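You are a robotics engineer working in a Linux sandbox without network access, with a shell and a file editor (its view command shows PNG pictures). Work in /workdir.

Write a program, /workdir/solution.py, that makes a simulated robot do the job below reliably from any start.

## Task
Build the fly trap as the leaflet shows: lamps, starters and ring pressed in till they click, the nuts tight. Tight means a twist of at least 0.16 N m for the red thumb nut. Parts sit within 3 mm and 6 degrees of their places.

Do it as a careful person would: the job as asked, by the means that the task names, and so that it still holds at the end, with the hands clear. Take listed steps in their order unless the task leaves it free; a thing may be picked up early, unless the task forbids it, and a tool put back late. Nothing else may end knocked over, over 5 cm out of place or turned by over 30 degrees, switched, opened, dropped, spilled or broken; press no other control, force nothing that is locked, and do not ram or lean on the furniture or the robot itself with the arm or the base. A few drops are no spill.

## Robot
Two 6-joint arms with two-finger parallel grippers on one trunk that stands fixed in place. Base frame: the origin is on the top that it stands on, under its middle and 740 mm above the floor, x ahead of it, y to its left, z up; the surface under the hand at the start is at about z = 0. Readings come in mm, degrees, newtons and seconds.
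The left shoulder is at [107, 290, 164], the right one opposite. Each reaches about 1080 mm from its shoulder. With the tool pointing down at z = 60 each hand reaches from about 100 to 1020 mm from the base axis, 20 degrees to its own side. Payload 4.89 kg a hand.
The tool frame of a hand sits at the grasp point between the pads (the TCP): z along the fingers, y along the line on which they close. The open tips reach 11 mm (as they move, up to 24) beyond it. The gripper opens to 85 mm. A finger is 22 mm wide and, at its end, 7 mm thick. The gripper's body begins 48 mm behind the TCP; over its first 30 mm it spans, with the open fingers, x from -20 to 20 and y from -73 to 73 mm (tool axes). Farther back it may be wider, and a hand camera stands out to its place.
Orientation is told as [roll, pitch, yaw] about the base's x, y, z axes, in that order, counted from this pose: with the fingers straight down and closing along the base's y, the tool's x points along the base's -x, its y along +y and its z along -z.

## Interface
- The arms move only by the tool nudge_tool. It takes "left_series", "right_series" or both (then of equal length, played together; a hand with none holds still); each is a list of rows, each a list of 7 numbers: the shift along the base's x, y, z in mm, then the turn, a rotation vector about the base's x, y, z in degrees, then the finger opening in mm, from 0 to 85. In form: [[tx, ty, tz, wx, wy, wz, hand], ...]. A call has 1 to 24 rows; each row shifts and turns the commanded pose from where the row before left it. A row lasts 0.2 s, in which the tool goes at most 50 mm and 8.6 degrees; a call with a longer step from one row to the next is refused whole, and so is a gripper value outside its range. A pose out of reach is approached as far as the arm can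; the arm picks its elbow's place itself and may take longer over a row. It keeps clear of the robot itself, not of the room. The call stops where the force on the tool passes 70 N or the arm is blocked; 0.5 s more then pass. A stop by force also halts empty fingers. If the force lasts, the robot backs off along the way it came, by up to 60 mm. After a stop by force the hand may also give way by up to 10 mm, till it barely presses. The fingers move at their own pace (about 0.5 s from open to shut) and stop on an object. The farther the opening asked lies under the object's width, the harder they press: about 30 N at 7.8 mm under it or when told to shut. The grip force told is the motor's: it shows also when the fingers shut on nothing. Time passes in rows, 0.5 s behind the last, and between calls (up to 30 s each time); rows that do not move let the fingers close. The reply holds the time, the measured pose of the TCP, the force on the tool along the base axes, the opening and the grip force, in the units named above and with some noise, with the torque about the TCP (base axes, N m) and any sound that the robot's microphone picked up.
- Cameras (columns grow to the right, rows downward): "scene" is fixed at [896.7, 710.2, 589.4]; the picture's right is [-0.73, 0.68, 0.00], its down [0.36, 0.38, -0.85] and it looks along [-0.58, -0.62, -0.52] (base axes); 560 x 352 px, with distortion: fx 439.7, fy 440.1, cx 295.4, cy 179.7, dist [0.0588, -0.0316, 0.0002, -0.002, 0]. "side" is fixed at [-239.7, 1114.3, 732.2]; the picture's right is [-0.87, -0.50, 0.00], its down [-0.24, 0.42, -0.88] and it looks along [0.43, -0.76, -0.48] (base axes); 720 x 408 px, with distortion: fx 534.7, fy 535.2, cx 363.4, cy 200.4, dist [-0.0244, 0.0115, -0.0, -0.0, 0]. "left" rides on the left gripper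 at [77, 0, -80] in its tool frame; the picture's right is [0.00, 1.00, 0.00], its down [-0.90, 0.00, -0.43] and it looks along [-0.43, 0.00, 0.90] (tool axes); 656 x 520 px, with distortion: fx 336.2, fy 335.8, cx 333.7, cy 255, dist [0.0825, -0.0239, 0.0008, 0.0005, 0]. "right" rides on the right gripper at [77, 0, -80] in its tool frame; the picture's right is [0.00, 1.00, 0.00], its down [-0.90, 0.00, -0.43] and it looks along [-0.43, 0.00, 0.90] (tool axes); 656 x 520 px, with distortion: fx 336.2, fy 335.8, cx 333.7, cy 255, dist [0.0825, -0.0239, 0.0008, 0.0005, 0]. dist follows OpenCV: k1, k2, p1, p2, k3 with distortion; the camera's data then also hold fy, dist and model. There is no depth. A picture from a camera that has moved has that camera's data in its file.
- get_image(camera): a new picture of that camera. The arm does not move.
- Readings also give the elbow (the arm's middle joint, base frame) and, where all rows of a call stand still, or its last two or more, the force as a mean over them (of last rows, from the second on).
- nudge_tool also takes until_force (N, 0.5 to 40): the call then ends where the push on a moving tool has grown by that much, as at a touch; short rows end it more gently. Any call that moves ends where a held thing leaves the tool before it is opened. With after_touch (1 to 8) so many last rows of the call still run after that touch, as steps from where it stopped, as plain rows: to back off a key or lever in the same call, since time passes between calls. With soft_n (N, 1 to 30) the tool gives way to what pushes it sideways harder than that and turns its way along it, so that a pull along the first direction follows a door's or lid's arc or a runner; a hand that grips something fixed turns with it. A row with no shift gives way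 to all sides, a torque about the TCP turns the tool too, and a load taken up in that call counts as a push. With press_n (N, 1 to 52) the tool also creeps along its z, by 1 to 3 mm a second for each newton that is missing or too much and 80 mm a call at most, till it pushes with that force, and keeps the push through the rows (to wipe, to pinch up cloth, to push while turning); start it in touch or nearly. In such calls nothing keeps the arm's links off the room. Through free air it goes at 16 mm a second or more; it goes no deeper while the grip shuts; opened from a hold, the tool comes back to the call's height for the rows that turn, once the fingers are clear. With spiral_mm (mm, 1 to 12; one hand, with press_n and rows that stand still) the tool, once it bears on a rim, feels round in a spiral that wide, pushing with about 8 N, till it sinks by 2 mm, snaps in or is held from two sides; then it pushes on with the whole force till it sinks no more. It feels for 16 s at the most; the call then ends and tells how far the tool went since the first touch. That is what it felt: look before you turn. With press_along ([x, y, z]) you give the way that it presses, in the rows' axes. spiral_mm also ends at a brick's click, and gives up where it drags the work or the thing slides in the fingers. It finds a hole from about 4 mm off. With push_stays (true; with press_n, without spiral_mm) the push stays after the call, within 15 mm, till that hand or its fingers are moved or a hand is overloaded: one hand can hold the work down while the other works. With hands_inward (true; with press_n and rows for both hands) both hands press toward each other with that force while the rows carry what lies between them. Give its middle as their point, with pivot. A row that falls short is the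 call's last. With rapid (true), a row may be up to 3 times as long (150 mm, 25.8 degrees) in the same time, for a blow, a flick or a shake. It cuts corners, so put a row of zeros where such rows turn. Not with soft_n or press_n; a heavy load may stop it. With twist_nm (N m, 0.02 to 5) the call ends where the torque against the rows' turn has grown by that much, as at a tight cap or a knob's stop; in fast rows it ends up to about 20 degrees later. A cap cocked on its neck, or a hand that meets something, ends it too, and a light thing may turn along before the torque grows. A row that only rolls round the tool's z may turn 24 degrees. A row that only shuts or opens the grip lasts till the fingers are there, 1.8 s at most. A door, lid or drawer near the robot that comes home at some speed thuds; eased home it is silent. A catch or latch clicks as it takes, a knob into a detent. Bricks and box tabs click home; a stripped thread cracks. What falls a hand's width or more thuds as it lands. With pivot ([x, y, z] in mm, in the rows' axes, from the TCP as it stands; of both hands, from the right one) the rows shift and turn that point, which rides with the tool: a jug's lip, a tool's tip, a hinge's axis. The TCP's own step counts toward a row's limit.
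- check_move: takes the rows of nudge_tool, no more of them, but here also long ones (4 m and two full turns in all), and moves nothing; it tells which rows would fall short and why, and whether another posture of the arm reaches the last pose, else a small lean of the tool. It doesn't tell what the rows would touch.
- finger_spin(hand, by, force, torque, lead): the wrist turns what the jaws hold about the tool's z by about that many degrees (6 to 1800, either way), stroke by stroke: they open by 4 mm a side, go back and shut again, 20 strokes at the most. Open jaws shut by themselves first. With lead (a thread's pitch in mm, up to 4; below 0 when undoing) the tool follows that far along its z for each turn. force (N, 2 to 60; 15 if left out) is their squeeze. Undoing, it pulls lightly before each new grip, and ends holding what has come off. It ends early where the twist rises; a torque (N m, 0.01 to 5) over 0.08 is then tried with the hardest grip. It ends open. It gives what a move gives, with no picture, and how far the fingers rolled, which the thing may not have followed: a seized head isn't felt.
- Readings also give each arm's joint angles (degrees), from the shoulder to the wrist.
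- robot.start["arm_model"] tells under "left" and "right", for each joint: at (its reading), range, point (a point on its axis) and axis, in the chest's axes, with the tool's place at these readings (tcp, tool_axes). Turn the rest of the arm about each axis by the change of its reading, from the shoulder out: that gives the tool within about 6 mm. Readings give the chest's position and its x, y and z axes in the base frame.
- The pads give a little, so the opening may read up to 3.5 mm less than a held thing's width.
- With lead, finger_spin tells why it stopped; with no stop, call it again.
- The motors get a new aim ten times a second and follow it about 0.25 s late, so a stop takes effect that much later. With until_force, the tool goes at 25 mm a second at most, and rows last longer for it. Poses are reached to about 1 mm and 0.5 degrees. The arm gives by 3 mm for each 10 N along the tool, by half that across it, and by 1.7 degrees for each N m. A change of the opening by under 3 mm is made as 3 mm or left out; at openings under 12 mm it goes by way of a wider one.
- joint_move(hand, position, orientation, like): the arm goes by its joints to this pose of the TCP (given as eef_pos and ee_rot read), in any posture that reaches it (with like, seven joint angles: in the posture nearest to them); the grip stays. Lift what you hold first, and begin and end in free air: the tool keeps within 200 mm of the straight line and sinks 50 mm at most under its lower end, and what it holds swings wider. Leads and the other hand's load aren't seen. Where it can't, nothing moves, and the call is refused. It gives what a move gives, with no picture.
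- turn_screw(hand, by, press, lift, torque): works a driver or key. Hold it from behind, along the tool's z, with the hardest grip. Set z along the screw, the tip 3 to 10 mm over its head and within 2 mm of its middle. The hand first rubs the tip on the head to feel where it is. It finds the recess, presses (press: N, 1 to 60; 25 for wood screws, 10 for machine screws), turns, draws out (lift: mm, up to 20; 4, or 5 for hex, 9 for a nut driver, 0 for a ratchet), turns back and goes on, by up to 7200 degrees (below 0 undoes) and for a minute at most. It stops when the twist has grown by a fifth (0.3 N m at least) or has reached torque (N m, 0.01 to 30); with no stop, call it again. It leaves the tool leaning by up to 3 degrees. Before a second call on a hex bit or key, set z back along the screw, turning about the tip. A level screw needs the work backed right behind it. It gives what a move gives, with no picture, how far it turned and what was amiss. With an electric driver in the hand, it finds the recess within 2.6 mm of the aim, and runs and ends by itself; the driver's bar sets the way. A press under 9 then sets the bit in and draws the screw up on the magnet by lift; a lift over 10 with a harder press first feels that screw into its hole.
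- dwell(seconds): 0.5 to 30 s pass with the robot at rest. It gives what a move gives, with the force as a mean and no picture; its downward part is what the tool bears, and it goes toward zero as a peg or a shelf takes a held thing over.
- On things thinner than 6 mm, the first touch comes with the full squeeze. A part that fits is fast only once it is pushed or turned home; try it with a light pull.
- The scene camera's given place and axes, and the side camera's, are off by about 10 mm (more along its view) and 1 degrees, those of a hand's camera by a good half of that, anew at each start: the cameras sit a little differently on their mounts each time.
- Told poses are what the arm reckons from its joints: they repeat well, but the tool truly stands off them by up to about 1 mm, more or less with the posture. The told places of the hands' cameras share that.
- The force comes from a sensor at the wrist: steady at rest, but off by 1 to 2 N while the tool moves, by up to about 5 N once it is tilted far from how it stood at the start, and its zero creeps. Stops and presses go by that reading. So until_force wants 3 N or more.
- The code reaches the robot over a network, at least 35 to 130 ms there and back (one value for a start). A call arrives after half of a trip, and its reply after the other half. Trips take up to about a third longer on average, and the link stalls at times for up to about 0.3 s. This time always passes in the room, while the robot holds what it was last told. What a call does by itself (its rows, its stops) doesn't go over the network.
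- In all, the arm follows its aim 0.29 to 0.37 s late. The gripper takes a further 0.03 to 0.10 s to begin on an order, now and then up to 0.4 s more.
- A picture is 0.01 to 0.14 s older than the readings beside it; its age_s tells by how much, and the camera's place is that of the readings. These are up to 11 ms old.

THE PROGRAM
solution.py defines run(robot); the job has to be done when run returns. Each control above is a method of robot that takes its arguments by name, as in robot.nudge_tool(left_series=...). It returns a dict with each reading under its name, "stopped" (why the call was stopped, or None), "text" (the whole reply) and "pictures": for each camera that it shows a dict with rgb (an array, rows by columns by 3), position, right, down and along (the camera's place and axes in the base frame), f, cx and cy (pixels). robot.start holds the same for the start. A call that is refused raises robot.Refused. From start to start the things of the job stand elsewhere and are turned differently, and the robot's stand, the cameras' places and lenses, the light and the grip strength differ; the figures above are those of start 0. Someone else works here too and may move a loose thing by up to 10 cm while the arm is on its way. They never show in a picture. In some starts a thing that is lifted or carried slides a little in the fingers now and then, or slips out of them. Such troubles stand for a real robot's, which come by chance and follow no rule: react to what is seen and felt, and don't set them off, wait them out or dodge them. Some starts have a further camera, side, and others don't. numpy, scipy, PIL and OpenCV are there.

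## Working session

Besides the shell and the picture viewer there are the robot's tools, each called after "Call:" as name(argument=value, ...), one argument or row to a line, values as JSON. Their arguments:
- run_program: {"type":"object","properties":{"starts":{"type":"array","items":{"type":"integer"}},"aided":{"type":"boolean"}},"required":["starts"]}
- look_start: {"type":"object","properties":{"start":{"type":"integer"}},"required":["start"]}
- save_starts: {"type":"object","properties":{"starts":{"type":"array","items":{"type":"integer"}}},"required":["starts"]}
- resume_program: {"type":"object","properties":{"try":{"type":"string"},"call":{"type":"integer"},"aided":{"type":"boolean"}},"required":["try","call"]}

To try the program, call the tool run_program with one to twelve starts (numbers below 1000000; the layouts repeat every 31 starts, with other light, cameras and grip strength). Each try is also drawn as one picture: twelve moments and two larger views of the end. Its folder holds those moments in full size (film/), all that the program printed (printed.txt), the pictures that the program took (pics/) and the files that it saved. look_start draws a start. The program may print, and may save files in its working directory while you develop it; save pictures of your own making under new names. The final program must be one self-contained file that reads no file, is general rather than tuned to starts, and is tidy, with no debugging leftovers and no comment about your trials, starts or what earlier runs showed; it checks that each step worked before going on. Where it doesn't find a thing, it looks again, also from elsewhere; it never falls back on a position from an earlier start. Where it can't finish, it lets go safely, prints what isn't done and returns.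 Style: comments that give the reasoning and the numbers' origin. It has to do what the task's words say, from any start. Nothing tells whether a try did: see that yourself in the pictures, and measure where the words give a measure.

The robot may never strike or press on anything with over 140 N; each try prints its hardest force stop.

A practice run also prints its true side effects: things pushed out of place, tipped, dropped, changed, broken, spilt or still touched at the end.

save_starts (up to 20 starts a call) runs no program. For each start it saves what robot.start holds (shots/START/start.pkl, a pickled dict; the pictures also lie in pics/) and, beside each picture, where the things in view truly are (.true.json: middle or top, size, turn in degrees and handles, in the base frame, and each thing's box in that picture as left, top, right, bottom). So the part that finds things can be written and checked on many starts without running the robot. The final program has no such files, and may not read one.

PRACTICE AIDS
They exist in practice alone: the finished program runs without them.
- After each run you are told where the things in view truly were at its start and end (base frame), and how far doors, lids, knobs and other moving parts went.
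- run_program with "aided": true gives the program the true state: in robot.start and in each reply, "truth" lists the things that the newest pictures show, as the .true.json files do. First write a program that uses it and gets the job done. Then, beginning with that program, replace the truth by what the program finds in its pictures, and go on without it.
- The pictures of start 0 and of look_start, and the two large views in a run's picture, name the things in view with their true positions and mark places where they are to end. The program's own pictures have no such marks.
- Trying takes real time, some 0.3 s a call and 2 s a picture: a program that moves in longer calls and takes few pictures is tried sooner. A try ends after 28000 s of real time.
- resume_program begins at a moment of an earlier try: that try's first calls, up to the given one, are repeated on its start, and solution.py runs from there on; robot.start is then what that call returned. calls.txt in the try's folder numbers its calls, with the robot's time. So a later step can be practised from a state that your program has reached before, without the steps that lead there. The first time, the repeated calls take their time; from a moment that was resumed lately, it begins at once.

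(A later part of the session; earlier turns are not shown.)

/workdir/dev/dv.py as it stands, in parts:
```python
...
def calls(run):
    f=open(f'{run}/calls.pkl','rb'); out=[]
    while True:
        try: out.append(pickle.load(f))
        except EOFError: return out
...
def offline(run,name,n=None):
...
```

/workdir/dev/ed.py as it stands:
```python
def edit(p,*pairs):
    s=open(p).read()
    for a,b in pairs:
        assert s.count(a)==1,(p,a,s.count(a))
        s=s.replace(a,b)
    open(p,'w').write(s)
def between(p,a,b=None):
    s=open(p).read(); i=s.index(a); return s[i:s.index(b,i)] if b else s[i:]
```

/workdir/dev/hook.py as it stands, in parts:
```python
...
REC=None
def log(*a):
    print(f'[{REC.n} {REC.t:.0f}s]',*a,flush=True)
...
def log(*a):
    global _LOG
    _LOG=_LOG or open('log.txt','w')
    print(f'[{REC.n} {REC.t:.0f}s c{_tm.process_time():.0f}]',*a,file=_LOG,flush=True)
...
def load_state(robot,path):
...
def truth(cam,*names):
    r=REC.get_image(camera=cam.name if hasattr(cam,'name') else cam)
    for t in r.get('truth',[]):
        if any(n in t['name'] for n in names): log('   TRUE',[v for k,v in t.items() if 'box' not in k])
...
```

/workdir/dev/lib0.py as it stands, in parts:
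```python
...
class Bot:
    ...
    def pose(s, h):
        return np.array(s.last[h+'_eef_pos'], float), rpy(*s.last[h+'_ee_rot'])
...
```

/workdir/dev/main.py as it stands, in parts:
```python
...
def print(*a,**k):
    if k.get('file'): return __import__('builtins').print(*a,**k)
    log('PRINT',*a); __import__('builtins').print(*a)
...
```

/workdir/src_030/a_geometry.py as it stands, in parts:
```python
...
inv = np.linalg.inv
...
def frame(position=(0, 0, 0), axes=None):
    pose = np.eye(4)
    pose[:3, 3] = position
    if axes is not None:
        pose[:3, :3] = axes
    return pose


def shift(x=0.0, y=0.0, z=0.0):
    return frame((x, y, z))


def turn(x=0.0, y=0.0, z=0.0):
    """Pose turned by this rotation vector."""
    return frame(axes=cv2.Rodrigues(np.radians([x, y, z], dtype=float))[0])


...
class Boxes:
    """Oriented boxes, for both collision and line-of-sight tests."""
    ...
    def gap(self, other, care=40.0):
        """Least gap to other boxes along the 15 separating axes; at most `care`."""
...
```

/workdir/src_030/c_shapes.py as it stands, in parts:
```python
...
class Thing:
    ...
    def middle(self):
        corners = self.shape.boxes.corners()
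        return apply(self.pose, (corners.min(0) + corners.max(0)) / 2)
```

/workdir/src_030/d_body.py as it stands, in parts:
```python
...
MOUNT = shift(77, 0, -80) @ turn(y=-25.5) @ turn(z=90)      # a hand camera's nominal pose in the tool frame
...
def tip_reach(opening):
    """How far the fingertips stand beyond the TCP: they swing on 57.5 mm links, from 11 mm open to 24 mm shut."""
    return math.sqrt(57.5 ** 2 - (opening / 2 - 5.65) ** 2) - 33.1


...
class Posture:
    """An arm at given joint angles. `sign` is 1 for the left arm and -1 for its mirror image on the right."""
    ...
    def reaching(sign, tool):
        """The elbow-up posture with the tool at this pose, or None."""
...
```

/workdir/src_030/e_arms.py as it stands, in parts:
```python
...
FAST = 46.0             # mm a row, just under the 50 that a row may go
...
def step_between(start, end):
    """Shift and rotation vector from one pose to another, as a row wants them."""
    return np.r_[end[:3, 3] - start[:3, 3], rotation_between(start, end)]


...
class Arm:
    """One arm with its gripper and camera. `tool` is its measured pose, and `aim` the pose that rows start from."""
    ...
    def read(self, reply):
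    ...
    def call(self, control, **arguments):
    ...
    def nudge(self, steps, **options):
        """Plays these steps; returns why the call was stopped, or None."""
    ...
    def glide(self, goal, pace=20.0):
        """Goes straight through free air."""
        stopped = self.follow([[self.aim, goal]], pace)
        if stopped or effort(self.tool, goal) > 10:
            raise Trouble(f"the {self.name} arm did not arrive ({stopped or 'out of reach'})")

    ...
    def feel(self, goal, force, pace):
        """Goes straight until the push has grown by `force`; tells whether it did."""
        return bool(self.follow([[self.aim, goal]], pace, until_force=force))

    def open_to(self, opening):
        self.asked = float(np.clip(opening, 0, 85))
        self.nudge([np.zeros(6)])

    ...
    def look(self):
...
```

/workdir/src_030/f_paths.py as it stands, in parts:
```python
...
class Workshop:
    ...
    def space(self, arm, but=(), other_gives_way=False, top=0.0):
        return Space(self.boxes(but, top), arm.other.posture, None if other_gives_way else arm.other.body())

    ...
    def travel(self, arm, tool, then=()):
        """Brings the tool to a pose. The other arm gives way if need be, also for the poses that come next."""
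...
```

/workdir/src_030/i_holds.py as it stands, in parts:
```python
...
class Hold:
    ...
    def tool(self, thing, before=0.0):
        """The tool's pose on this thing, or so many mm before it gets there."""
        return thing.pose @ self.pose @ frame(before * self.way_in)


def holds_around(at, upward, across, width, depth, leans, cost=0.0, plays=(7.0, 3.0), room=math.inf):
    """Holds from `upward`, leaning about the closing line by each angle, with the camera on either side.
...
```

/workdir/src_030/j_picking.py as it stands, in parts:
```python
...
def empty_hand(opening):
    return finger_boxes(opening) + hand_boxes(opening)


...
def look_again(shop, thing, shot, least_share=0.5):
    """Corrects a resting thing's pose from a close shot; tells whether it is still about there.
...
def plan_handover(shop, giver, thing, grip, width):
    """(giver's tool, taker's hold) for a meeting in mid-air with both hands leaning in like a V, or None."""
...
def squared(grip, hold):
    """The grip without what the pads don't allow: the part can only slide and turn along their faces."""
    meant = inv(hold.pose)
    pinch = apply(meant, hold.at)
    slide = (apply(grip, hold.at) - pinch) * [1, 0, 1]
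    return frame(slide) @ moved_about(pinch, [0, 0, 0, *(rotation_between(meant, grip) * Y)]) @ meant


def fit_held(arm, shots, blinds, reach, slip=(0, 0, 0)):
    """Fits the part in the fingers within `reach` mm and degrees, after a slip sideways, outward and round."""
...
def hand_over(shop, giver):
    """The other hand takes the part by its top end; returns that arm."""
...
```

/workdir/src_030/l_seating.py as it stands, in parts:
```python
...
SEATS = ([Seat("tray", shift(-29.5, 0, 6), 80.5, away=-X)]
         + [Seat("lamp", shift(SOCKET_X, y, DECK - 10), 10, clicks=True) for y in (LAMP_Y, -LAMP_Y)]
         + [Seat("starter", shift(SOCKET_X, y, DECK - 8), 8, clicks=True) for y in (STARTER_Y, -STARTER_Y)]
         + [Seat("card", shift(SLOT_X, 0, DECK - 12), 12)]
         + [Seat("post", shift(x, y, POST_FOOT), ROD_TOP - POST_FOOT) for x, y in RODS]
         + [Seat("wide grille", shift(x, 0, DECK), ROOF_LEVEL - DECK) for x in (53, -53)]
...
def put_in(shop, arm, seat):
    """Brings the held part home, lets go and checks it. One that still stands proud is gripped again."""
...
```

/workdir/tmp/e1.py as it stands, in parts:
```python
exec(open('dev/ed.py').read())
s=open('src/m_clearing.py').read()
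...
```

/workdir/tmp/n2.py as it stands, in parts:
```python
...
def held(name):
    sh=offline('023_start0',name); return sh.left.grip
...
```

View /tmp/m.png

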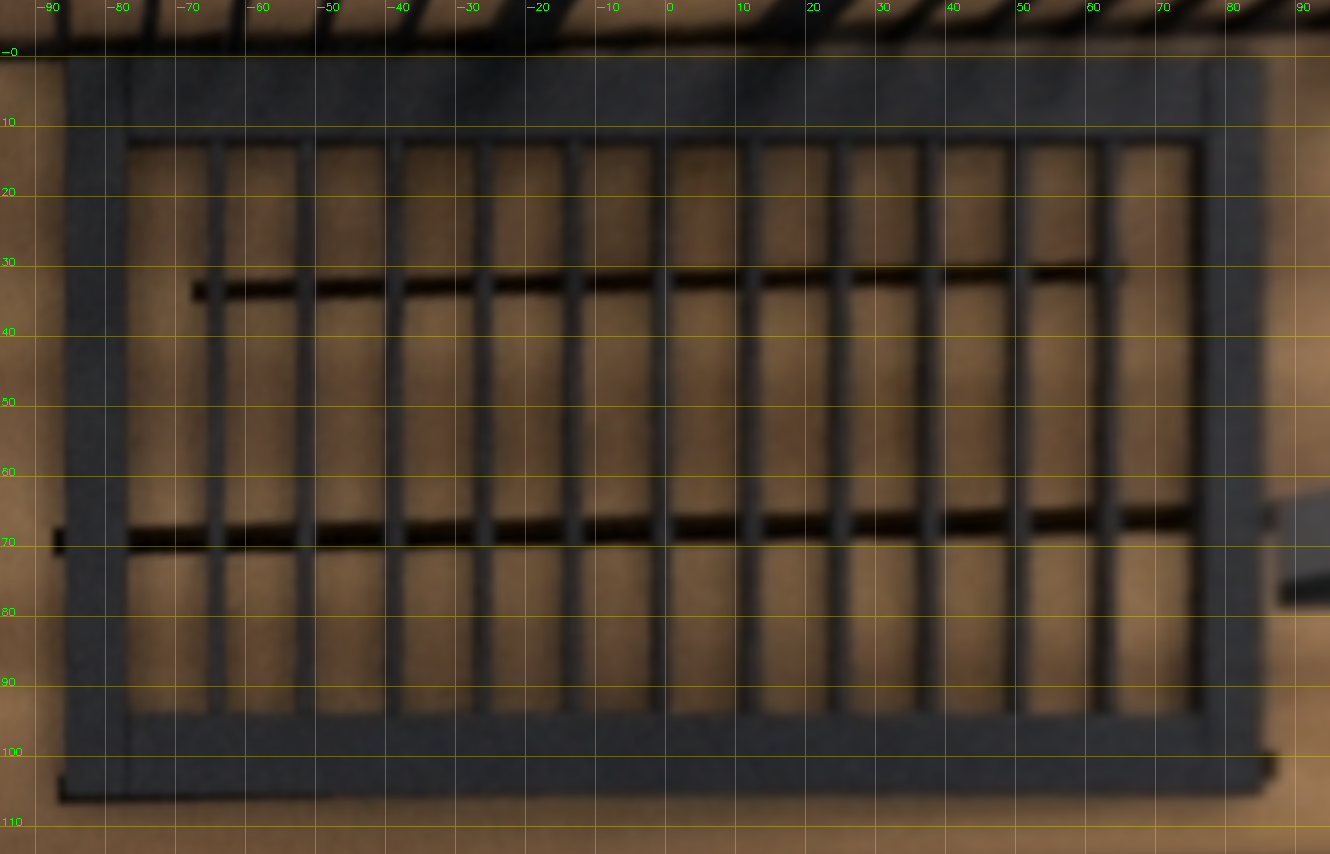

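```bash
cd /workdir && cat dev/build.py; cat > dev/x_flat.py <<'E'
def run(robot):
    shop=load_state(robot,'030_start15/state_trouble555.pkl')
    try:
        g=[t for t in shop.things if t.kind=='wide grille' and t.support is not shop.base][0]
        g.pose=np.array([[-3.7562260902308795e-05, 0.07041025731659832, 0.9975181172558656, 488.23079144283264], [-0.001012616524184554, 0.9975176038576471, -0.07041025920896035, 253.58589884497894], [-0.999999486598294, -0.0010127480972333598, 3.3829573540167464e-05, 23.53217790917886], [0.0, 0.0, 0.0, 1.0]])
        g.pose=g.pose@shift(z=106)@turn(x=180); g.support=None
        arm=shop.left
        up=X*np.sign(g.pose[2,0])
        holds=holds_around((0,0,53),up,Y,28,1.5,(0,),plays=(1.75,))
        hold=min(holds,key=lambda h:(inv(g.pose)@h.tool(g)@MOUNT)[2,3])
        arm.asked=hold.opening
        shop.travel(arm,hold.tool(g,60))
        sh=arm.look(); log(look_again(shop,g,sh),g.middle()); truth(arm,'wide')
        arm.glide(hold.tool(g,12)); 
        hit=arm.feel(hold.tool(g,-4),5,0.7); arm.nudge(np.zeros((3,6)))
        log('hit',hit,'tip z',arm.tool[2,3]-tip_reach(arm.opening),arm.force,arm.opening); arm.look()
        arm.glide(shift(z=1.5)@arm.tool,2); log('tip z',arm.tool[2,3]-tip_reach(arm.opening),arm.force)
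        arm.open_to(0); log('closed',arm.opening,arm.force); arm.look()
        arm.held,arm.grip,arm.hold=g,squared(inv(arm.tool)@g.pose,hold),hold
        arm.glide(shift(z=40)@arm.tool,6); log('lifted',arm.opening,arm.force); truth(arm,'wide')
        t=hand_over(shop,arm); log('handed',t.opening); truth(arm,'wide')
        put_in(shop,t,SEATS[11]); truth(t,'wide')
    except Exception: log(_tb.format_exc()[-900:])
E
python dev/build.py dev/x_flat.py
```

```text
#!/usr/bin/env python3
"""build.py [dev_main.py]  -> solution.py ; with an argument, the dev hook and that main are appended."""
import glob,sys
parts=[open(f).read().rstrip('\n') for f in sorted(glob.glob('/workdir/src/*.py'))]
if len(sys.argv)>1:
    parts+=[open('/workdir/dev/hook.py').read()]+[open(f).read() for f in sys.argv[1:]]
open('/workdir/solution.py','w').write('\n\n\n'.join(parts)+'\n')
compile(open('/workdir/solution.py').read(),'solution.py','exec')
print('built',sum(p.count('\n') for p in parts),'lines')
built 2514 lines
```

Call:
resume_program(
  try="030_start15",
  call=555,
  aided=true,
)

```text
start 15: the program ran to its end; ended at 868 s after 0 calls; force stops 0; side effects: none; picture: runs/031_start15/film.png
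truly, at the start (base frame, mm): wide grille middle [556.0, 250.0, 59.0], turned -93.0 degrees; narrow grille middle [488.0, 315.0, 59.0], turned -93.0 degrees; wide grille middle [592.0, 248.0, 59.0], turned -93.0 degrees; narrow grille middle [481.0, 193.0, 59.0], turned -93.0 degrees; yellow trap card middle [520.0, 252.0, 59.0], turned -93.0 degrees; grooved post middle [354.0, 462.0, 72.0], turned -76.0 degrees; grooved post middle [363.0, 427.0, 72.0], turned -76.0 degrees; grooved post middle [372.0, 392.0, 72.0], turned -76.0 degrees; grooved post middle [381.0, 357.0, 72.0], turned -76.0 degrees; fly trap roof middle [451.0, -205.0, 12.0], turned -90.0 degrees; orange catch tray middle [202.0, 180.0, 10.0], turned 106.0 degrees; blue lamp middle [266.0, 561.0, 8.0], turned 126.0 degrees; lamp starter middle [252.0, 321.0, 11.0], turned 59.0 degrees; blue lamp middle [551.0, 59.0, 8.0], turned -129.0 degrees; lamp starter middle [248.0, 28.0, 11.0], turned 84.0 degrees; red thumb nut middle [138.0, -328.0, 8.0], turned 140.0 degrees
truly, at the end (base frame, mm): wide grille middle [427.0, 48.0, 98.0], turned -90.0 degrees; narrow grille middle [488.0, 315.0, 59.0], turned -93.0 degrees; wide grille middle [542.0, 250.0, 24.0], turned -94.0 degrees; narrow grille middle [481.0, 193.0, 59.0], turned -93.0 degrees; yellow trap card middle [403.0, 50.0, 86.0], turned -90.0 degrees; grooved post middle [321.0, -43.0, 97.0], turned 90.0 degrees; grooved post middle [321.0, 142.0, 97.0], turned 0.0 degrees; grooved post middle [428.0, -44.0, 97.0], turned 0.0 degrees; grooved post middle [428.0, 142.0, 97.0], turned 0.0 degrees; fly trap roof middle [451.0, -205.0, 12.0], turned -90.0 degrees; orange catch tray middle [333.0, 50.0, 16.0], turned -90.0 degrees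; blue lamp middle [367.0, 23.0, 86.0], turned -90.0 degrees; lamp starter middle [367.0, 116.0, 55.0], turned 1.0 degrees; blue lamp middle [367.0, 77.0, 86.0], turned -90.0 degrees; lamp starter middle [367.0, -16.0, 55.0], turned -15.0 degrees; red thumb nut middle [138.0, -328.0, 8.0], turned 140.0 degrees
```

```bash
cd /workdir && cat runs/031_start15/log.txt | cut -c1-200
```

```text
[555 868s c1] Traceback (most recent call last):
  File "solution.py", line 2548, in run
    shop.travel(arm,hold.tool(g,60))
    ~~~~~~~~~~~^^^^^^^^^^^^^^^^^^^^^
  File "solution.py", line 1080, in travel
    raise NoWay(f"out of the {arm.name} arm's reach")
<run_path>.NoWay: out of the left arm's reach
```

```bash
cd /workdir && python - <<'E'
exec(open('dev/ed.py').read())
edit('dev/x_flat.py',("g.pose=g.pose@shift(z=106)@turn(x=180); g.support=None","g.support=None"))
E
python dev/build.py dev/x_flat.py; cat > /tmp/t.py <<'E'
exec(open('dev/dv.py').read())
shop=offline('030_start15','trouble555')
g=[t for t in shop.things if t.kind=='wide grille' and t.support is not shop.base][0]
g.pose=np.array([[-3.7562260902308795e-05, 0.07041025731659832, 0.9975181172558656, 488.23079144283264], [-0.001012616524184554, 0.9975176038576471, -0.07041025920896035, 253.58589884497894], [-0.999999486598294, -0.0010127480972333598, 3.3829573540167464e-05, 23.53217790917886], [0.0, 0.0, 0.0, 1.0]])
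g.support=None
for flip in (np.eye(4),shift(z=106)@turn(x=180)):
  g.pose=g.pose@flip
  for h in holds_around((0,0,53),X*np.sign(g.pose[2,0]),Y,28,1.5,(0,),plays=(1.75,)):
    for arm in shop.arms:
        p=Posture.reaching(arm.sign,h.tool(g)); pl=plan_handover(shop,arm,g,inv(h.pose),28)
        print((h.pose@MOUNT)[:3,3],arm.name,p and p.joints,shop.space(arm,[g],True).gap(p,empty_hand(31.5)),pl is not None)
E
python /tmp/t.py
```

```text
built 2514 lines
[-102.29    0.    -24.  ] left [  4.22  16.61 119.69 136.31  89.94   0.18] 0.27073592162028426 True
[-102.29    0.    -24.  ] right [ 44.98  53.83  55.06 108.85  90.04  49.01] 0.2707359216201741 True
[-102.29    0.    130.  ] left None -inf True
[-102.29    0.    130.  ] right [  44.98   53.83   55.06  108.85   90.04 -130.99] 0.2707359216201741 True
[-102.29    0.    -24.  ] left None -inf True
[-102.29    0.    -24.  ] right [  44.98   53.83   55.06  108.85   90.04 -130.99] 0.2707359216201741 True
[-102.29    0.    130.  ] left [  4.22  16.61 119.69 136.31  89.94   0.18] 0.27073592162028426 True
[-102.29    0.    130.  ] right [ 44.98  53.83  55.06 108.85  90.04  49.01] 0.2707359216201741 True
```

Call:
resume_program(
  try="030_start15",
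  call=555,
  aided=true,
)

```text
start 15: the program ran to its end; ended at 905 s after 23 calls; force stops 0; side effects: none; picture: runs/032_start15/film.png
truly, at the start (base frame, mm): wide grille middle [556.0, 250.0, 59.0], turned -93.0 degrees; narrow grille middle [488.0, 315.0, 59.0], turned -93.0 degrees; wide grille middle [592.0, 248.0, 59.0], turned -93.0 degrees; narrow grille middle [481.0, 193.0, 59.0], turned -93.0 degrees; yellow trap card middle [520.0, 252.0, 59.0], turned -93.0 degrees; grooved post middle [354.0, 462.0, 72.0], turned -76.0 degrees; grooved post middle [363.0, 427.0, 72.0], turned -76.0 degrees; grooved post middle [372.0, 392.0, 72.0], turned -76.0 degrees; grooved post middle [381.0, 357.0, 72.0], turned -76.0 degrees; fly trap roof middle [451.0, -205.0, 12.0], turned -90.0 degrees; orange catch tray middle [202.0, 180.0, 10.0], turned 106.0 degrees; blue lamp middle [266.0, 561.0, 8.0], turned 126.0 degrees; lamp starter middle [252.0, 321.0, 11.0], turned 59.0 degrees; blue lamp middle [551.0, 59.0, 8.0], turned -129.0 degrees; lamp starter middle [248.0, 28.0, 11.0], turned 84.0 degrees; red thumb nut middle [138.0, -328.0, 8.0], turned 140.0 degrees
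truly, at the end (base frame, mm): wide grille middle [427.0, 48.0, 98.0], turned -90.0 degrees; narrow grille middle [488.0, 315.0, 59.0], turned -93.0 degrees; wide grille middle [199.0, 41.0, 8.0], turned -84.0 degrees; narrow grille middle [481.0, 193.0, 59.0], turned -93.0 degrees; yellow trap card middle [403.0, 50.0, 86.0], turned -90.0 degrees; grooved post middle [321.0, -43.0, 97.0], turned 90.0 degrees; grooved post middle [321.0, 142.0, 97.0], turned 0.0 degrees; grooved post middle [428.0, -44.0, 97.0], turned 0.0 degrees; grooved post middle [428.0, 142.0, 97.0], turned 0.0 degrees; fly trap roof middle [451.0, -205.0, 12.0], turned -90.0 degrees; orange catch tray middle [332.0, 51.0, 16.0], turned -90.0 degrees; blue lamp middle [367.0, 23.0, 86.0], turned -90.0 degrees; lamp starter middle [367.0, 116.0, 55.0], turned 1.0 degrees; blue lamp middle [367.0, 77.0, 86.0], turned -90.0 degrees; lamp starter middle [367.0, -16.0, 55.0], turned -15.0 degrees; red thumb nut middle [138.0, -328.0, 8.0], turned 140.0 degrees
```

```bash
cd /workdir && cat runs/032_start15/log.txt | cut -c1-200
```

```text
[561 877s c0]     fit_resting < look_again [561] [0.97] 157 [-0.4   0.46 -0.96 -0.    0.04  0.03] 63
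[561 877s c0] True [540.7  250.32  22.57]
[562 877s c0]    TRUE ['wide grille', [427.0, 48.0, 98.0], [172.0, 4.0, 106.0], -90.0, 0, [45.0, 151.0]]
[562 877s c0]    TRUE ['wide grille', [542.0, 250.0, 24.0], [172.0, 4.0, 106.0], -94.0, 90, [22.0, 26.0]]
[565 886s c1] hit True tip z 21.13004330919106 [-0.83  0.04  0.56] 31.9
[568 888s c1] tip z 22.030043309191058 [-0.9 -0.1  0.3]
[569 889s c1] closed 28.0 [-0.87 -0.23  0.33]
[572 892s c1] lifted 28.0 [-0.9 -0.2 -0.9]
[573 892s c1]    TRUE ['wide grille', [427.0, 48.0, 98.0], [172.0, 4.0, 106.0], -90.0, 0, [45.0, 151.0]]
[573 892s c1]    TRUE ['wide grille', [542.0, 250.0, 64.0], [172.0, 4.0, 106.0], -94.0, 90, [62.0, 66.0]]
[578 905s c1]   > left nudge_tool ['heard: thud', 'stopped in row 18 (left hand): the held thing left the tool; the comma']
[578 905s c1] Traceback (most recent call last):
  File "solution.py", line 2557, in run
    t=hand_over(shop,arm); log('handed',t.opening); truth(arm,'wide')
  File "solution.py", line 1753, in hand_over
    shop.travel(giver, tool)
    ~~~~~~~~~~~^^^^^^^^^^^^^
  File "solution.py", line 1083, in travel
    if all(apart.gap(posture, body) > 4 for posture in postures) and self.go(arm, postures[0], then):
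                                                                     ~~~~~~~^^^^^^^^^^^^^^^^^^^^^^^^
  File "solution.py", line 1059, in go
    stopped = arm.follow(legs)
  File "solution.py", line 803, in follow
    stopped = self.nudge(part, **options)
  File "solution.py", line 793, in nudge
    raise Gone(thing, "slipped out of the fingers")
<run_path>.Gone: the wide grille slipped out of the fingers
```

```bash
cd /workdir && cat > /tmp/t.py <<'E'
exec(open('dev/dv.py').read())
C=calls('runs/032_start15')
for c in C[-6:]:
    print(c[0],{k:(np.array(v).round(1) if 'series' in k and c[0]=='nudge_tool' else '') for k,v in c[1].items()})
    r=c[2]
    if 'left_eef_pos' in r: print(r['time'],r['left_eef_pos'],r['left_ee_rot'],r['left_opening'],r['left_gripper_force'],r['right_eef_pos'])
print(C[-1][2]['text'][-600:])
E
python /tmp/t.py | tail -42
```

```text
       [ -9.5,  -5.7,  43.3,  -0.7,  -4.5,  -3.6,   0. ],
       [-12.7,  -5.6,  42.5,  -0.5,  -4.6,  -3.5,   0. ],
       [-15.7,  -5.6,  41.5,  -0.3,  -4.7,  -3.4,   0. ],
       [-18.7,  -5.6,  40.2,  -0.2,  -4.8,  -3.4,   0. ],
       [-21.5,  -5.7,  38.8,  -0. ,  -4.8,  -3.3,   0. ],
       [-24.2,  -5.8,  37.2,   0.1,  -4.9,  -3.2,   0. ],
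       [-26.7,  -6. ,  35.4,   0.3,  -4.9,  -3.1,   0. ],
       [-11.3,  -2.5,  14.3,   0.1,  -2. ,  -1.2,   0. ]])}
900.9 [477.5, 136.8, 775.9] [43.1, -50.9, -101.3] 28.0 36.5 [411.1, -346.1, 422.3]
nudge_tool {'left_series': array([[  0. ,   0. ,   0. ,   0. ,   0. ,   0. ,   0. ],
       [ -6.2,  -7.1, -16.4,   0.3,   1.7,  -1.1,   0. ],
       [-16.8, -16.4, -39.5,   0.8,   3.9,  -2.8,   0. ],
       [-19.1, -14.9, -39.1,   0.9,   3.8,  -2.7,   0. ],
       [-21.2, -13.3, -38.6,   1. ,   3.6,  -2.7,   0. ],
       [-23.3, -11.4, -38. ,   1.1,   3.5,  -2.7,   0. ],
       [-25. ,  -9.6, -37.4,   1.1,   3.4,  -2.7,   0. ],
       [-26.5,  -7.7, -36.8,   1.2,   3.3,  -2.7,   0. ],
       [-27.9,  -5.6, -36.1,   1.3,   3.2,  -2.7,   0. ],
       [-11.8,  -1.8, -14.7,   0.5,   1.3,  -1.1,   0. ],
       [  0. ,   0. ,   0. ,   0. ,   0. ,   0. ,   0. ],
       [  0. ,   0. , -16. ,   0. ,   0. ,   0. ,   0. ],
       [  0. ,   0. , -38.8,   0. ,   0. ,   0. ,   0. ],
       [  0. ,   0. , -38.8,   0. ,   0. ,   0. ,   0. ],
       [ -0. ,   0. , -38.8,   0. ,   0. ,   0. ,   0. ],
       [  0. ,   0. , -38.8,  -0. ,  -0. ,  -0. ,   0. ],
       [  0. ,   0. , -38.8,   0. ,  -0. ,  -0. ,   0. ],
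       [  0. ,   0. , -16. ,   0. ,   0. ,   0. ,   0. ]])}
904.9 [300.2, 48.8, 266.9] [0.2, -45.1, -90.1] 0.0 28.8 [411.0, -346.1, 422.3]
: [-119.1, 459.1, 547.2]
right_eef_pos: [411.0, -346.1, 422.3]
right_ee_rot: [-0.1, -0.2, 90.2]
right_ft_force: [0.9, 0.5, 0.1]
right_wrist_torque: [-0.08, 0.11, 0.01]
right_opening: 85.1
right_gripper_force: 0.1
right_joint angles: [-10.2, -20.2, 0.0, 95.2, 75.1, 89.8, -100.4]
right_elbow: [-83.0, -386.9, 562.8]
left joints allow a turn about the tool's z of: [100.0, -240.0]
chest position: [-0.0, 0.2, 164.0]
chest axes: [[1.0, 0.0001, 0.0], [-0.0001, 1.0, 0.0], [0.0, 0.0, 1.0]]
heard: thud
stopped in row 18 (left hand): the held thing left the tool; the commanded pose is now the measured one
```

View /workdir/runs/032_start15/film.png

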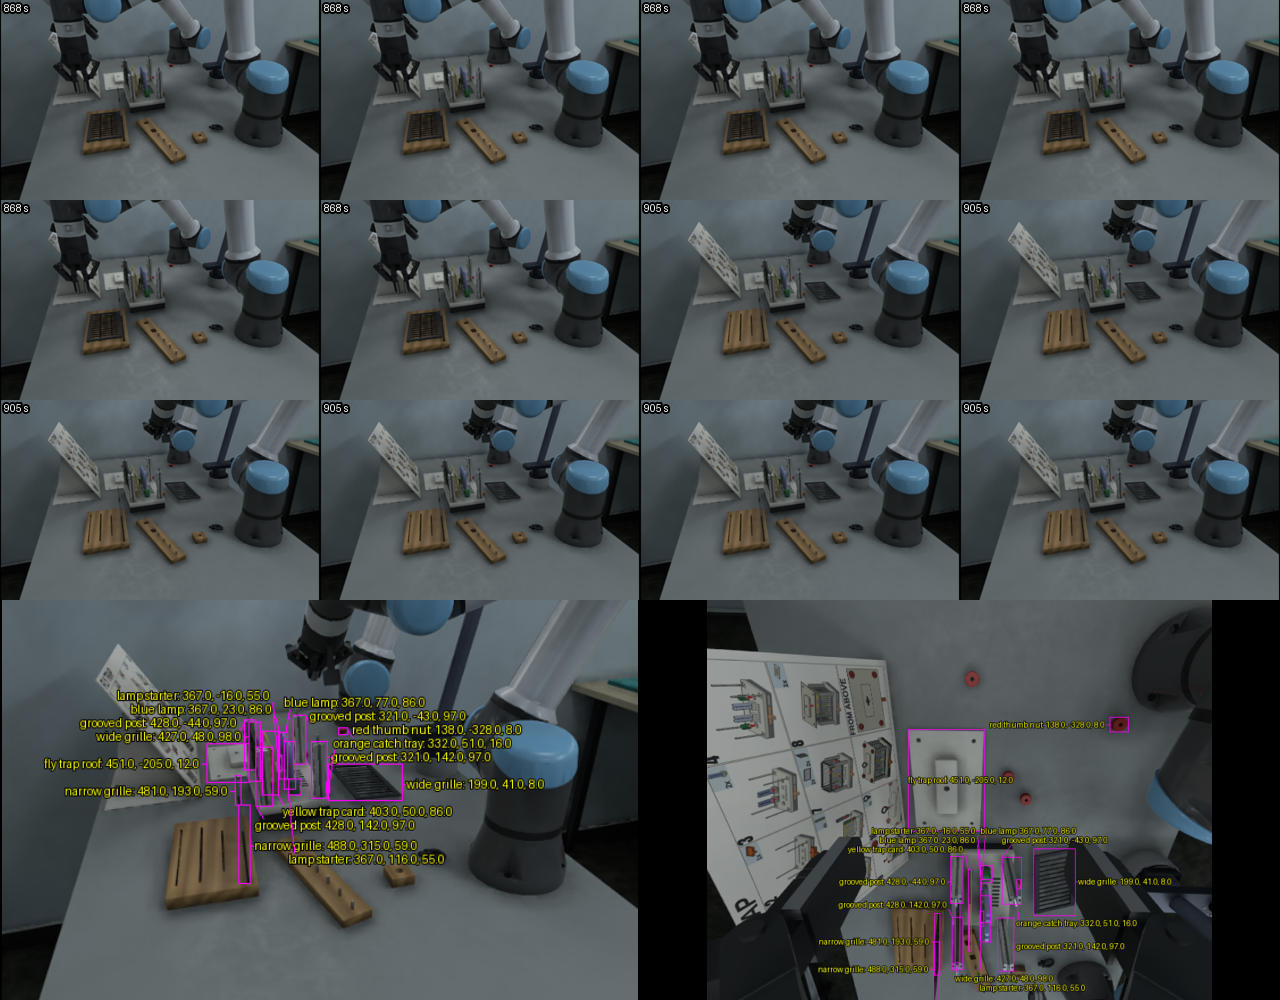

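```bash
cd /workdir && cat >> dev/x_flat.py <<'E'
_follow=Arm.follow
def _f2(self,legs,pace=FAST,**o):
    if self.held and self.hold.width==28 and pace==FAST:
        poses=[p for leg in legs for p in leg]
        for leg in legs:
            _follow(self,[leg],15.0,**o); r=REC.get_image(camera=self.name)
            T=[t for t in r['truth'] if 'wide' in t['name']]
            log('leg',self.tool[:3,3],self.opening,[np.array(t['centre'])-self.held.middle() for t in T])
        return None
    return _follow(self,legs,pace,**o)
Arm.follow=_f2
E
python dev/build.py dev/x_flat.py
```

```text
built 2525 lines
```

Call:
resume_program(
  try="030_start15",
  call=555,
  aided=true,
)

```text
start 15: the program ran to its end; ended at 901 s after 22 calls; force stops 0; side effects: none; picture: runs/033_start15/film.png
truly, at the start (base frame, mm): wide grille middle [556.0, 250.0, 59.0], turned -93.0 degrees; narrow grille middle [488.0, 315.0, 59.0], turned -93.0 degrees; wide grille middle [592.0, 248.0, 59.0], turned -93.0 degrees; narrow grille middle [481.0, 193.0, 59.0], turned -93.0 degrees; yellow trap card middle [520.0, 252.0, 59.0], turned -93.0 degrees; grooved post middle [354.0, 462.0, 72.0], turned -76.0 degrees; grooved post middle [363.0, 427.0, 72.0], turned -76.0 degrees; grooved post middle [372.0, 392.0, 72.0], turned -76.0 degrees; grooved post middle [381.0, 357.0, 72.0], turned -76.0 degrees; fly trap roof middle [451.0, -205.0, 12.0], turned -90.0 degrees; orange catch tray middle [202.0, 180.0, 10.0], turned 106.0 degrees; blue lamp middle [266.0, 561.0, 8.0], turned 126.0 degrees; lamp starter middle [252.0, 321.0, 11.0], turned 59.0 degrees; blue lamp middle [551.0, 59.0, 8.0], turned -129.0 degrees; lamp starter middle [248.0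, 28.0, 11.0], turned 84.0 degrees; red thumb nut middle [138.0, -328.0, 8.0], turned 140.0 degrees
truly, at the end (base frame, mm): wide grille middle [427.0, 48.0, 98.0], turned -90.0 degrees; narrow grille middle [488.0, 315.0, 59.0], turned -93.0 degrees; wide grille middle [688.0, 153.0, 21.0], turned -110.0 degrees; narrow grille middle [481.0, 193.0, 59.0], turned -93.0 degrees; yellow trap card middle [403.0, 50.0, 86.0], turned -90.0 degrees; grooved post middle [321.0, -43.0, 97.0], turned 90.0 degrees; grooved post middle [321.0, 142.0, 97.0], turned 0.0 degrees; grooved post middle [428.0, -44.0, 97.0], turned 0.0 degrees; grooved post middle [428.0, 142.0, 97.0], turned 0.0 degrees; fly trap roof middle [451.0, -205.0, 12.0], turned -90.0 degrees; orange catch tray middle [333.0, 50.0, 16.0], turned -90.0 degrees; blue lamp middle [367.0, 23.0, 86.0], turned -90.0 degrees; lamp starter middle [367.0, 116.0, 55.0], turned 1.0 degrees; blue lamp middle [367.0, 77.0, 86.0], turned -90.0 degrees; lamp starter middle [367.0, -16.0, 55.0], turned -15.0 degrees; red thumb nut middle [138.0, -328.0, 8.0], turned 140.0 degrees
```

```bash
cd /workdir && tail -n +10 runs/033_start15/log.txt | cut -c1-200
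```

```text
[573 892s c1]    TRUE ['wide grille', [542.0, 250.0, 64.0], [172.0, 4.0, 106.0], -94.0, 90, [62.0, 66.0]]
[577 901s c1]   > left nudge_tool ['heard: thud', 'stopped in row 18 (left hand): the held thing left the tool; the comma']
[577 901s c1] solution.py", line 2557, in run
    t=hand_over(shop,arm); log('handed',t.opening); truth(arm,'wide')
  File "solution.py", line 1753, in hand_over
    shop.travel(giver, tool)
    ~~~~~~~~~~~^^^^^^^^^^^^^
  File "solution.py", line 1083, in travel
    if all(apart.gap(posture, body) > 4 for posture in postures) and self.go(arm, postures[0], then):
                                                                     ~~~~~~~^^^^^^^^^^^^^^^^^^^^^^^^
  File "solution.py", line 1059, in go
    stopped = arm.follow(legs)
  File "solution.py", line 2565, in _f2
    _follow(self,[leg],15.0,**o); r=REC.get_image(camera=self.name)
    ~~~~~~~^^^^^^^^^^^^^^^^^^^^^
  File "solution.py", line 803, in follow
    stopped = self.nudge(part, **options)
  File "solution.py", line 793, in nudge
    raise Gone(thing, "slipped out of the fingers")
<run_path>.Gone: the wide grille slipped out of the fingers
```

```bash
cd /workdir && cat > dev/x_flat2.py <<'E'
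def run(robot):
    shop=load_state(robot,'030_start15/state_trouble555.pkl')
    try:
        g=[t for t in shop.things if t.kind=='wide grille' and t.support is not shop.base][0]
        g.pose=np.array([[-3.7562260902308795e-05, 0.07041025731659832, 0.9975181172558656, 488.23079144283264], [-0.001012616524184554, 0.9975176038576471, -0.07041025920896035, 253.58589884497894], [-0.999999486598294, -0.0010127480972333598, 3.3829573540167464e-05, 23.53217790917886], [0.0, 0.0, 0.0, 1.0]])
        g.support=None
        arm=shop.left; P=12.83
        for name,y,n,under in (('3 bars',0,2,None),('3 bars soft',0,2,3),('2 bars',P/2,1,None),('5 bars',0,4,None)):
            w=n*P+2.4
            holds=holds_around((0,y,53),X*np.sign(g.pose[2,0]),Y,w,1.5,(0,),plays=(1.75,))
            hold=min(holds,key=lambda h:(inv(g.pose)@h.tool(g)@MOUNT)[2,3])
            arm.held=None; arm.asked=hold.opening
            if name=='3 bars': shop.travel(arm,hold.tool(g,60))
            else: arm.glide(hold.tool(g,60))
            sh=arm.look(); log(name,look_again(shop,g,sh),g.middle())
            arm.glide(hold.tool(g,10))
            hit=arm.feel(hold.tool(g,-5),5,0.7); arm.nudge(np.zeros((3,6)))
            log('hit',hit,'tip z',arm.tool[2,3]-tip_reach(arm.opening),arm.force,arm.opening)
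            arm.nudge([[0,0,-1,0,0,0]]+[np.zeros(6)]*2); log('pressed',arm.tool[2,3]-tip_reach(arm.opening),arm.force)
            arm.open_to(0 if under is None else w-under); log('closed',arm.opening,arm.force,REC.last['left_gripper_force'])
            arm.glide(shift(z=12)@arm.tool,4); t0=REC.t
            for k in range(10):
                s=arm.nudge([[0,0,d,0,0,0] for d in (3,5,3,-3,-5,-3)*2]); log('  ',round(REC.t-t0),arm.opening,arm.force[2],s)
                if arm.opening<w-2.5 or s: break
                if k in (0,9): arm.look()
            arm.feel(shift(z=-12)@arm.tool,4,2); arm.open_to(hold.opening); arm.glide(shift(z=30)@arm.tool)
    except Exception: log(_tb.format_exc()[-900:])
E
python dev/build.py dev/x_flat2.py
```

```text
built 2518 lines
```

Call:
resume_program(
  try="030_start15",
  call=555,
)

```text
start 15: the program ran to its end; ended at 1089 s after 107 calls; force stops 0; side effects: none; picture: runs/034_start15/film.png
truly, at the start (base frame, mm): wide grille middle [556.0, 250.0, 59.0], turned -93.0 degrees; narrow grille middle [488.0, 315.0, 59.0], turned -93.0 degrees; wide grille middle [592.0, 248.0, 59.0], turned -93.0 degrees; narrow grille middle [481.0, 193.0, 59.0], turned -93.0 degrees; yellow trap card middle [520.0, 252.0, 59.0], turned -93.0 degrees; grooved post middle [354.0, 462.0, 72.0], turned -76.0 degrees; grooved post middle [363.0, 427.0, 72.0], turned -76.0 degrees; grooved post middle [372.0, 392.0, 72.0], turned -76.0 degrees; grooved post middle [381.0, 357.0, 72.0], turned -76.0 degrees; fly trap roof middle [451.0, -205.0, 12.0], turned -90.0 degrees; orange catch tray middle [202.0, 180.0, 10.0], turned 106.0 degrees; blue lamp middle [266.0, 561.0, 8.0], turned 126.0 degrees;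 lamp starter middle [252.0, 321.0, 11.0], turned 59.0 degrees; blue lamp middle [551.0, 59.0, 8.0], turned -129.0 degrees; lamp starter middle [248.0, 28.0, 11.0], turned 84.0 degrees; red thumb nut middle [138.0, -328.0, 8.0], turned 140.0 degrees
truly, at the end (base frame, mm): wide grille middle [427.0, 48.0, 98.0], turned -90.0 degrees; narrow grille middle [488.0, 310.0, 59.0], turned -93.0 degrees; wide grille middle [543.0, 250.0, 24.0], turned -94.0 degrees; narrow grille middle [482.0, 189.0, 59.0], turned -93.0 degrees; yellow trap card middle [403.0, 50.0, 86.0], turned -90.0 degrees; grooved post middle [321.0, -43.0, 97.0], turned 90.0 degrees; grooved post middle [321.0, 142.0, 97.0], turned 0.0 degrees; grooved post middle [428.0, -44.0, 97.0], turned 0.0 degrees; grooved post middle [428.0, 142.0, 97.0], turned 0.0 degrees; fly trap roof middle [451.0, -205.0, 12.0], turned -90.0 degrees; orange catch tray middle [333.0, 50.0, 16.0], turned -90.0 degrees; blue lamp middle [367.0, 23.0, 86.0], turned -90.0 degrees; lamp starter middle [367.0, 116.0, 55.0], turned 1.0 degrees; blue lamp middle [367.0, 77.0, 86.0], turned -90.0 degrees; lamp starter middle [367.0, -16.0, 55.0], turned -15.0 degrees; red thumb nut middle [138.0, -328.0, 8.0], turned 140.0 degrees
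```

```bash
cd /workdir && cat runs/034_start15/log.txt | grep -v fit_ | cut -c1-160
```

```text
[561 877s c1] 3 bars True [539.65 251.14  23.61]
[564 885s c1] hit True tip z 20.930043309191056 [-0.78  0.35  0.71] 31.9
[565 886s c1] pressed 20.830043309191055 [-1.41  0.23  2.99]
[566 888s c1] closed 28.0 [-0.95  1.29  3.51] 36.8
[568 892s c1]    3 28.0 -0.3 None
[571 897s c1]    8 28.0 -0.2 None
[572 900s c1]    11 28.0 -0.6 None
[573 903s c1]    14 28.0 0.0 None
[574 906s c1]    17 28.0 0.1 None
[575 910s c1]    20 28.0 -0.6 None
[576 913s c1]    24 28.0 -0.2 None
[577 916s c1]    27 28.0 -0.4 None
[578 919s c1]    30 28.0 -0.2 None
[579 922s c1]    33 28.0 -0.7 None
[587 931s c1] 3 bars soft True [541.27 251.19  22.61]
[590 938s c1] hit True tip z 20.830043309191055 [-0.39  0.08  0.32] 31.9
[591 940s c1] pressed 20.830043309191055 [-1.04 -0.1   2.53]
[592 941s c1] closed 28.0 [-1.83  0.1   4.31] 18.1
[594 946s c1]    3 28.0 -0.2 None
[597 950s c1]    8 28.0 -0.7 None
[598 954s c1]    11 28.0 -0.9 None
[599 957s c1]    14 28.0 0.1 None
[600 960s c1]    17 28.0 -0.2 None
[601 963s c1]    20 28.0 -0.3 None
[602 966s c1]    24 28.0 -0.4 None
[603 969s c1]    27 28.0 0.0 None
[604 972s c1]    30 28.0 0.4 None
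[605 976s c1]    33 28.0 0.0 None
[613 984s c1] 2 bars True [541.31 250.55  22.46]
[616 992s c1] hit True tip z 20.912806306633186 [-0.17  0.03  0.67] 18.5
[617 993s c1] pressed 20.912806306633186 [-0.89  0.04  2.99]
[618 994s c1] closed 15.1 [-0.43  0.8   3.47] 36.8
[620 999s c1]    3 15.1 0.1 None
[623 1004s c1]    8 15.1 -0.1 None
[624 1007s c1]    11 15.1 -0.5 None
[625 1010s c1]    14 15.1 0.4 None
[626 1013s c1]    17 15.1 0.1 None
[627 1016s c1]    20 15.1 -0.1 None
[628 1019s c1]    23 15.1 -0.2 None
[629 1022s c1]    26 15.1 -0.1 None
[630 1026s c1]    30 15.1 0.1 None
[631 1029s c1]    33 15.1 -0.4 None
[639 1037s c1] 5 bars True [541.55 250.73  22.5 ]
[642 1045s c1] hit True tip z 20.856848785837606 [-0.55  0.45  0.53] 57.1
[643 1046s c1] pressed 20.856848785837606 [-1.13  0.52  2.92]
[644 1048s c1] closed 53.5 [-1.78  0.57  5.47] 35.5
[646 1053s c1]    3 53.5 -0.3 None
[649 1057s c1]    8 53.5 0.2 None
[650 1060s c1]    11 53.5 0.1 None
[651 1064s c1]    14 53.5 -0.2 None
[652 1067s c1]    17 53.5 -0.1 None
[653 1070s c1]    20 53.5 -0.5 None
[654 1073s c1]    23 53.5 0.4 None
[655 1076s c1]    26 53.5 -0.4 None
[656 1079s c1]    30 53.5 0.3 None
[657 1082s c1]    33 53.5 -0.1 None
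```

```bash
cd /workdir && python - <<'E'
exec(open('dev/ed.py').read())
edit('dev/x_flat.py',("arm.glide(shift(z=1.5)@arm.tool,2);","arm.nudge([[0,0,-1,0,0,0]]+[np.zeros(6)]*2);"),("_follow(self,[leg],15.0,**o)","_follow(self,[leg],30.0,**o)"))
E
python dev/build.py dev/x_flat.py; python - <<'E'
exec(open('/workdir/dev/dv.py').read())
C=calls('/workdir/runs/033_start15')
for c in C[-3:]:
    r=c[2]
    if 'left_eef_pos' in r: print(r['time'],r['left_eef_pos'],r['left_ee_rot'],r['left_opening'],len(c[1].get('left_series',[])))
E
```

```text
built 2525 lines
896.3 [540.8, 250.3, 85.8] [-0.2, 0.2, -3.9] 28.0 0
900.8 [624.0, 202.6, 322.4] [-9.1, -22.8, -25.1] 0.0 18
```

Call:
resume_program(
  try="030_start15",
  call=555,
  aided=true,
)

```text
start 15: the program ran to its end; ended at 907 s after 25 calls; force stops 0; side effects: none; picture: runs/035_start15/film.png
truly, at the start (base frame, mm): wide grille middle [556.0, 250.0, 59.0], turned -93.0 degrees; narrow grille middle [488.0, 315.0, 59.0], turned -93.0 degrees; wide grille middle [592.0, 248.0, 59.0], turned -93.0 degrees; narrow grille middle [481.0, 193.0, 59.0], turned -93.0 degrees; yellow trap card middle [520.0, 252.0, 59.0], turned -93.0 degrees; grooved post middle [354.0, 462.0, 72.0], turned -76.0 degrees; grooved post middle [363.0, 427.0, 72.0], turned -76.0 degrees; grooved post middle [372.0, 392.0, 72.0], turned -76.0 degrees; grooved post middle [381.0, 357.0, 72.0], turned -76.0 degrees; fly trap roof middle [451.0, -205.0, 12.0], turned -90.0 degrees; orange catch tray middle [202.0, 180.0, 10.0], turned 106.0 degrees; blue lamp middle [266.0, 561.0, 8.0], turned 126.0 degrees; lamp starter middle [252.0, 321.0, 11.0], turned 59.0 degrees; blue lamp middle [551.0, 59.0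, 8.0], turned -129.0 degrees; lamp starter middle [248.0, 28.0, 11.0], turned 84.0 degrees; red thumb nut middle [138.0, -328.0, 8.0], turned 140.0 degrees
truly, at the end (base frame, mm): wide grille middle [427.0, 48.0, 98.0], turned -90.0 degrees; narrow grille middle [488.0, 311.0, 59.0], turned -93.0 degrees; wide grille middle [129.0, -26.0, 14.0], turned 48.0 degrees; narrow grille middle [482.0, 189.0, 59.0], turned -93.0 degrees; yellow trap card middle [403.0, 50.0, 86.0], turned -90.0 degrees; grooved post middle [322.0, -43.0, 97.0], turned 91.0 degrees; grooved post middle [321.0, 142.0, 97.0], turned 0.0 degrees; grooved post middle [428.0, -44.0, 97.0], turned 0.0 degrees; grooved post middle [428.0, 142.0, 97.0], turned 0.0 degrees; fly trap roof middle [451.0, -205.0, 12.0], turned -90.0 degrees; orange catch tray middle [333.0, 50.0, 16.0], turned -90.0 degrees; blue lamp middle [367.0, 23.0, 86.0], turned -90.0 degrees; lamp starter middle [367.0, 116.0, 55.0], turned 1.0 degrees; blue lamp middle [367.0, 77.0, 86.0], turned -90.0 degrees; lamp starter middle [367.0, -16.0, 55.0], turned -15.0 degrees; red thumb nut middle [138.0, -328.0, 8.0], turned 140.0 degrees
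```

```bash
cd /workdir && tail -n +10 runs/035_start15/log.txt | cut -c1-200 | grep -v "stop on"
```

```text
[573 893s c1]    TRUE ['wide grille', [542.0, 250.0, 63.0], [172.0, 4.0, 106.0], -94.0, 90, [61.0, 65.0]]
[579 904s c1] leg [478.5 135.8 776.2] 28.0 [array([ -63.78,  -72.4 , -668.05]), array([-0.78, -0.4 ,  1.95])]
[580 907s c1]   > left nudge_tool ['heard: thud', 'stopped in row 13 (left hand): the held thing left the tool; the comma']
[580 907s c1] solution.py", line 2557, in run
    t=hand_over(shop,arm); log('handed',t.opening); truth(arm,'wide')
  File "solution.py", line 1753, in hand_over
    shop.travel(giver, tool)
    ~~~~~~~~~~~^^^^^^^^^^^^^
  File "solution.py", line 1083, in travel
    if all(apart.gap(posture, body) > 4 for posture in postures) and self.go(arm, postures[0], then):
                                                                     ~~~~~~~^^^^^^^^^^^^^^^^^^^^^^^^
  File "solution.py", line 1059, in go
    stopped = arm.follow(legs)
  File "solution.py", line 2565, in _f2
    _follow(self,[leg],30.0,**o); r=REC.get_image(camera=self.name)
    ~~~~~~~^^^^^^^^^^^^^^^^^^^^^
  File "solution.py", line 803, in follow
    stopped = self.nudge(part, **options)
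  File "solution.py", line 793, in nudge
    raise Gone(thing, "slipped out of the fingers")
<run_path>.Gone: the wide grille slipped out of the fingers
```

```bash
cd /workdir && cat > dev/x_flat3.py <<'E'
def run(robot):
    shop=load_state(robot,'030_start15/state_trouble555.pkl')
    try:
        g=[t for t in shop.things if t.kind=='wide grille' and t.support is not shop.base][0]
        g.pose=np.array([[-3.7562260902308795e-05, 0.07041025731659832, 0.9975181172558656, 488.23079144283264], [-0.001012616524184554, 0.9975176038576471, -0.07041025920896035, 253.58589884497894], [-0.999999486598294, -0.0010127480972333598, 3.3829573540167464e-05, 23.53217790917886], [0.0, 0.0, 0.0, 1.0]])
        g.support=None
        arm=shop.left; P=12.83; w=28
        holds=holds_around((0,0,53),X*np.sign(g.pose[2,0]),Y,w,1.5,(0,),plays=(1.75,))
        hold=min(holds,key=lambda h:(inv(g.pose)@h.tool(g)@MOUNT)[2,3])
        arm.asked=hold.opening
        shop.travel(arm,hold.tool(g,60))
        sh=arm.look(); look_again(shop,g,sh)
        arm.glide(hold.tool(g,10))
        hit=arm.feel(hold.tool(g,-5),5,0.7)
        arm.nudge([[0,0,-1,0,0,0]]+[np.zeros(6)]*2)
        arm.open_to(0)
        arm.held,arm.grip,arm.hold=g,squared(inv(arm.tool)@g.pose,hold),hold
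        def tell(tag):
            sh=arm.look(); f=fit_held(arm,[sh],Boxes(),3); log(tag,arm.opening,round(f.share,2),step_between(arm.grip,f.grip))
        tell('closed')
        arm.glide(shift(z=30)@arm.tool,6); tell('30')
        arm.glide(shift(30,0,120)@arm.tool,10); tell('150'); home=arm.aim
        arm.call('dwell',seconds=20); tell('dwelt')
        for tag,t in (('y+45',turn(y=-45)),('x+40',turn(x=40)),('z60',turn(z=60))):
            arm.glide(home@t,15); tell(tag); arm.call('dwell',seconds=15); tell('dwelt'); arm.glide(home,15)
        for d in ((100,0,0),(0,150,0),(0,0,200)):
            for k in range(2): arm.glide(frame(d)@home,FAST); arm.glide(home,FAST)
            tell(d)
    except Exception: log(_tb.format_exc()[-600:])
E
python dev/build.py dev/x_flat3.py
```

```text
built 2520 lines
```

Call:
resume_program(
  try="030_start15",
  call=555,
)

```text
start 15: the program ran to its end; ended at 1001 s after 43 calls; force stops 0; side effects: none; picture: runs/036_start15/film.png
truly, at the start (base frame, mm): wide grille middle [556.0, 250.0, 59.0], turned -93.0 degrees; narrow grille middle [488.0, 315.0, 59.0], turned -93.0 degrees; wide grille middle [592.0, 248.0, 59.0], turned -93.0 degrees; narrow grille middle [481.0, 193.0, 59.0], turned -93.0 degrees; yellow trap card middle [520.0, 252.0, 59.0], turned -93.0 degrees; grooved post middle [354.0, 462.0, 72.0], turned -76.0 degrees; grooved post middle [363.0, 427.0, 72.0], turned -76.0 degrees; grooved post middle [372.0, 392.0, 72.0], turned -76.0 degrees; grooved post middle [381.0, 357.0, 72.0], turned -76.0 degrees; fly trap roof middle [451.0, -205.0, 12.0], turned -90.0 degrees; orange catch tray middle [202.0, 180.0, 10.0], turned 106.0 degrees; blue lamp middle [266.0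, 561.0, 8.0], turned 126.0 degrees; lamp starter middle [252.0, 321.0, 11.0], turned 59.0 degrees; blue lamp middle [551.0, 59.0, 8.0], turned -129.0 degrees; lamp starter middle [248.0, 28.0, 11.0], turned 84.0 degrees; red thumb nut middle [138.0, -328.0, 8.0], turned 140.0 degrees
truly, at the end (base frame, mm): wide grille middle [427.0, 48.0, 98.0], turned -90.0 degrees; narrow grille middle [488.0, 311.0, 59.0], turned -93.0 degrees; wide grille middle [574.0, 256.0, 24.0], turned -109.0 degrees; narrow grille middle [482.0, 189.0, 59.0], turned -93.0 degrees; yellow trap card middle [403.0, 50.0, 86.0], turned -90.0 degrees; grooved post middle [321.0, -43.0, 97.0], turned 90.0 degrees; grooved post middle [321.0, 142.0, 97.0], turned 0.0 degrees; grooved post middle [428.0, -44.0, 97.0], turned 0.0 degrees; grooved post middle [428.0, 142.0, 97.0], turned 0.0 degrees; fly trap roof middle [451.0, -205.0, 12.0], turned -90.0 degrees; orange catch tray middle [333.0, 50.0, 16.0], turned -90.0 degrees; blue lamp middle [367.0, 23.0, 86.0], turned -90.0 degrees; lamp starter middle [367.0, 116.0, 55.0], turned 1.0 degrees; blue lamp middle [367.0, 77.0, 86.0], turned -90.0 degrees; lamp starter middle [367.0, -16.0, 55.0], turned -15.0 degrees; red thumb nut middle [138.0, -328.0, 8.0], turned 140.0 degrees
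```

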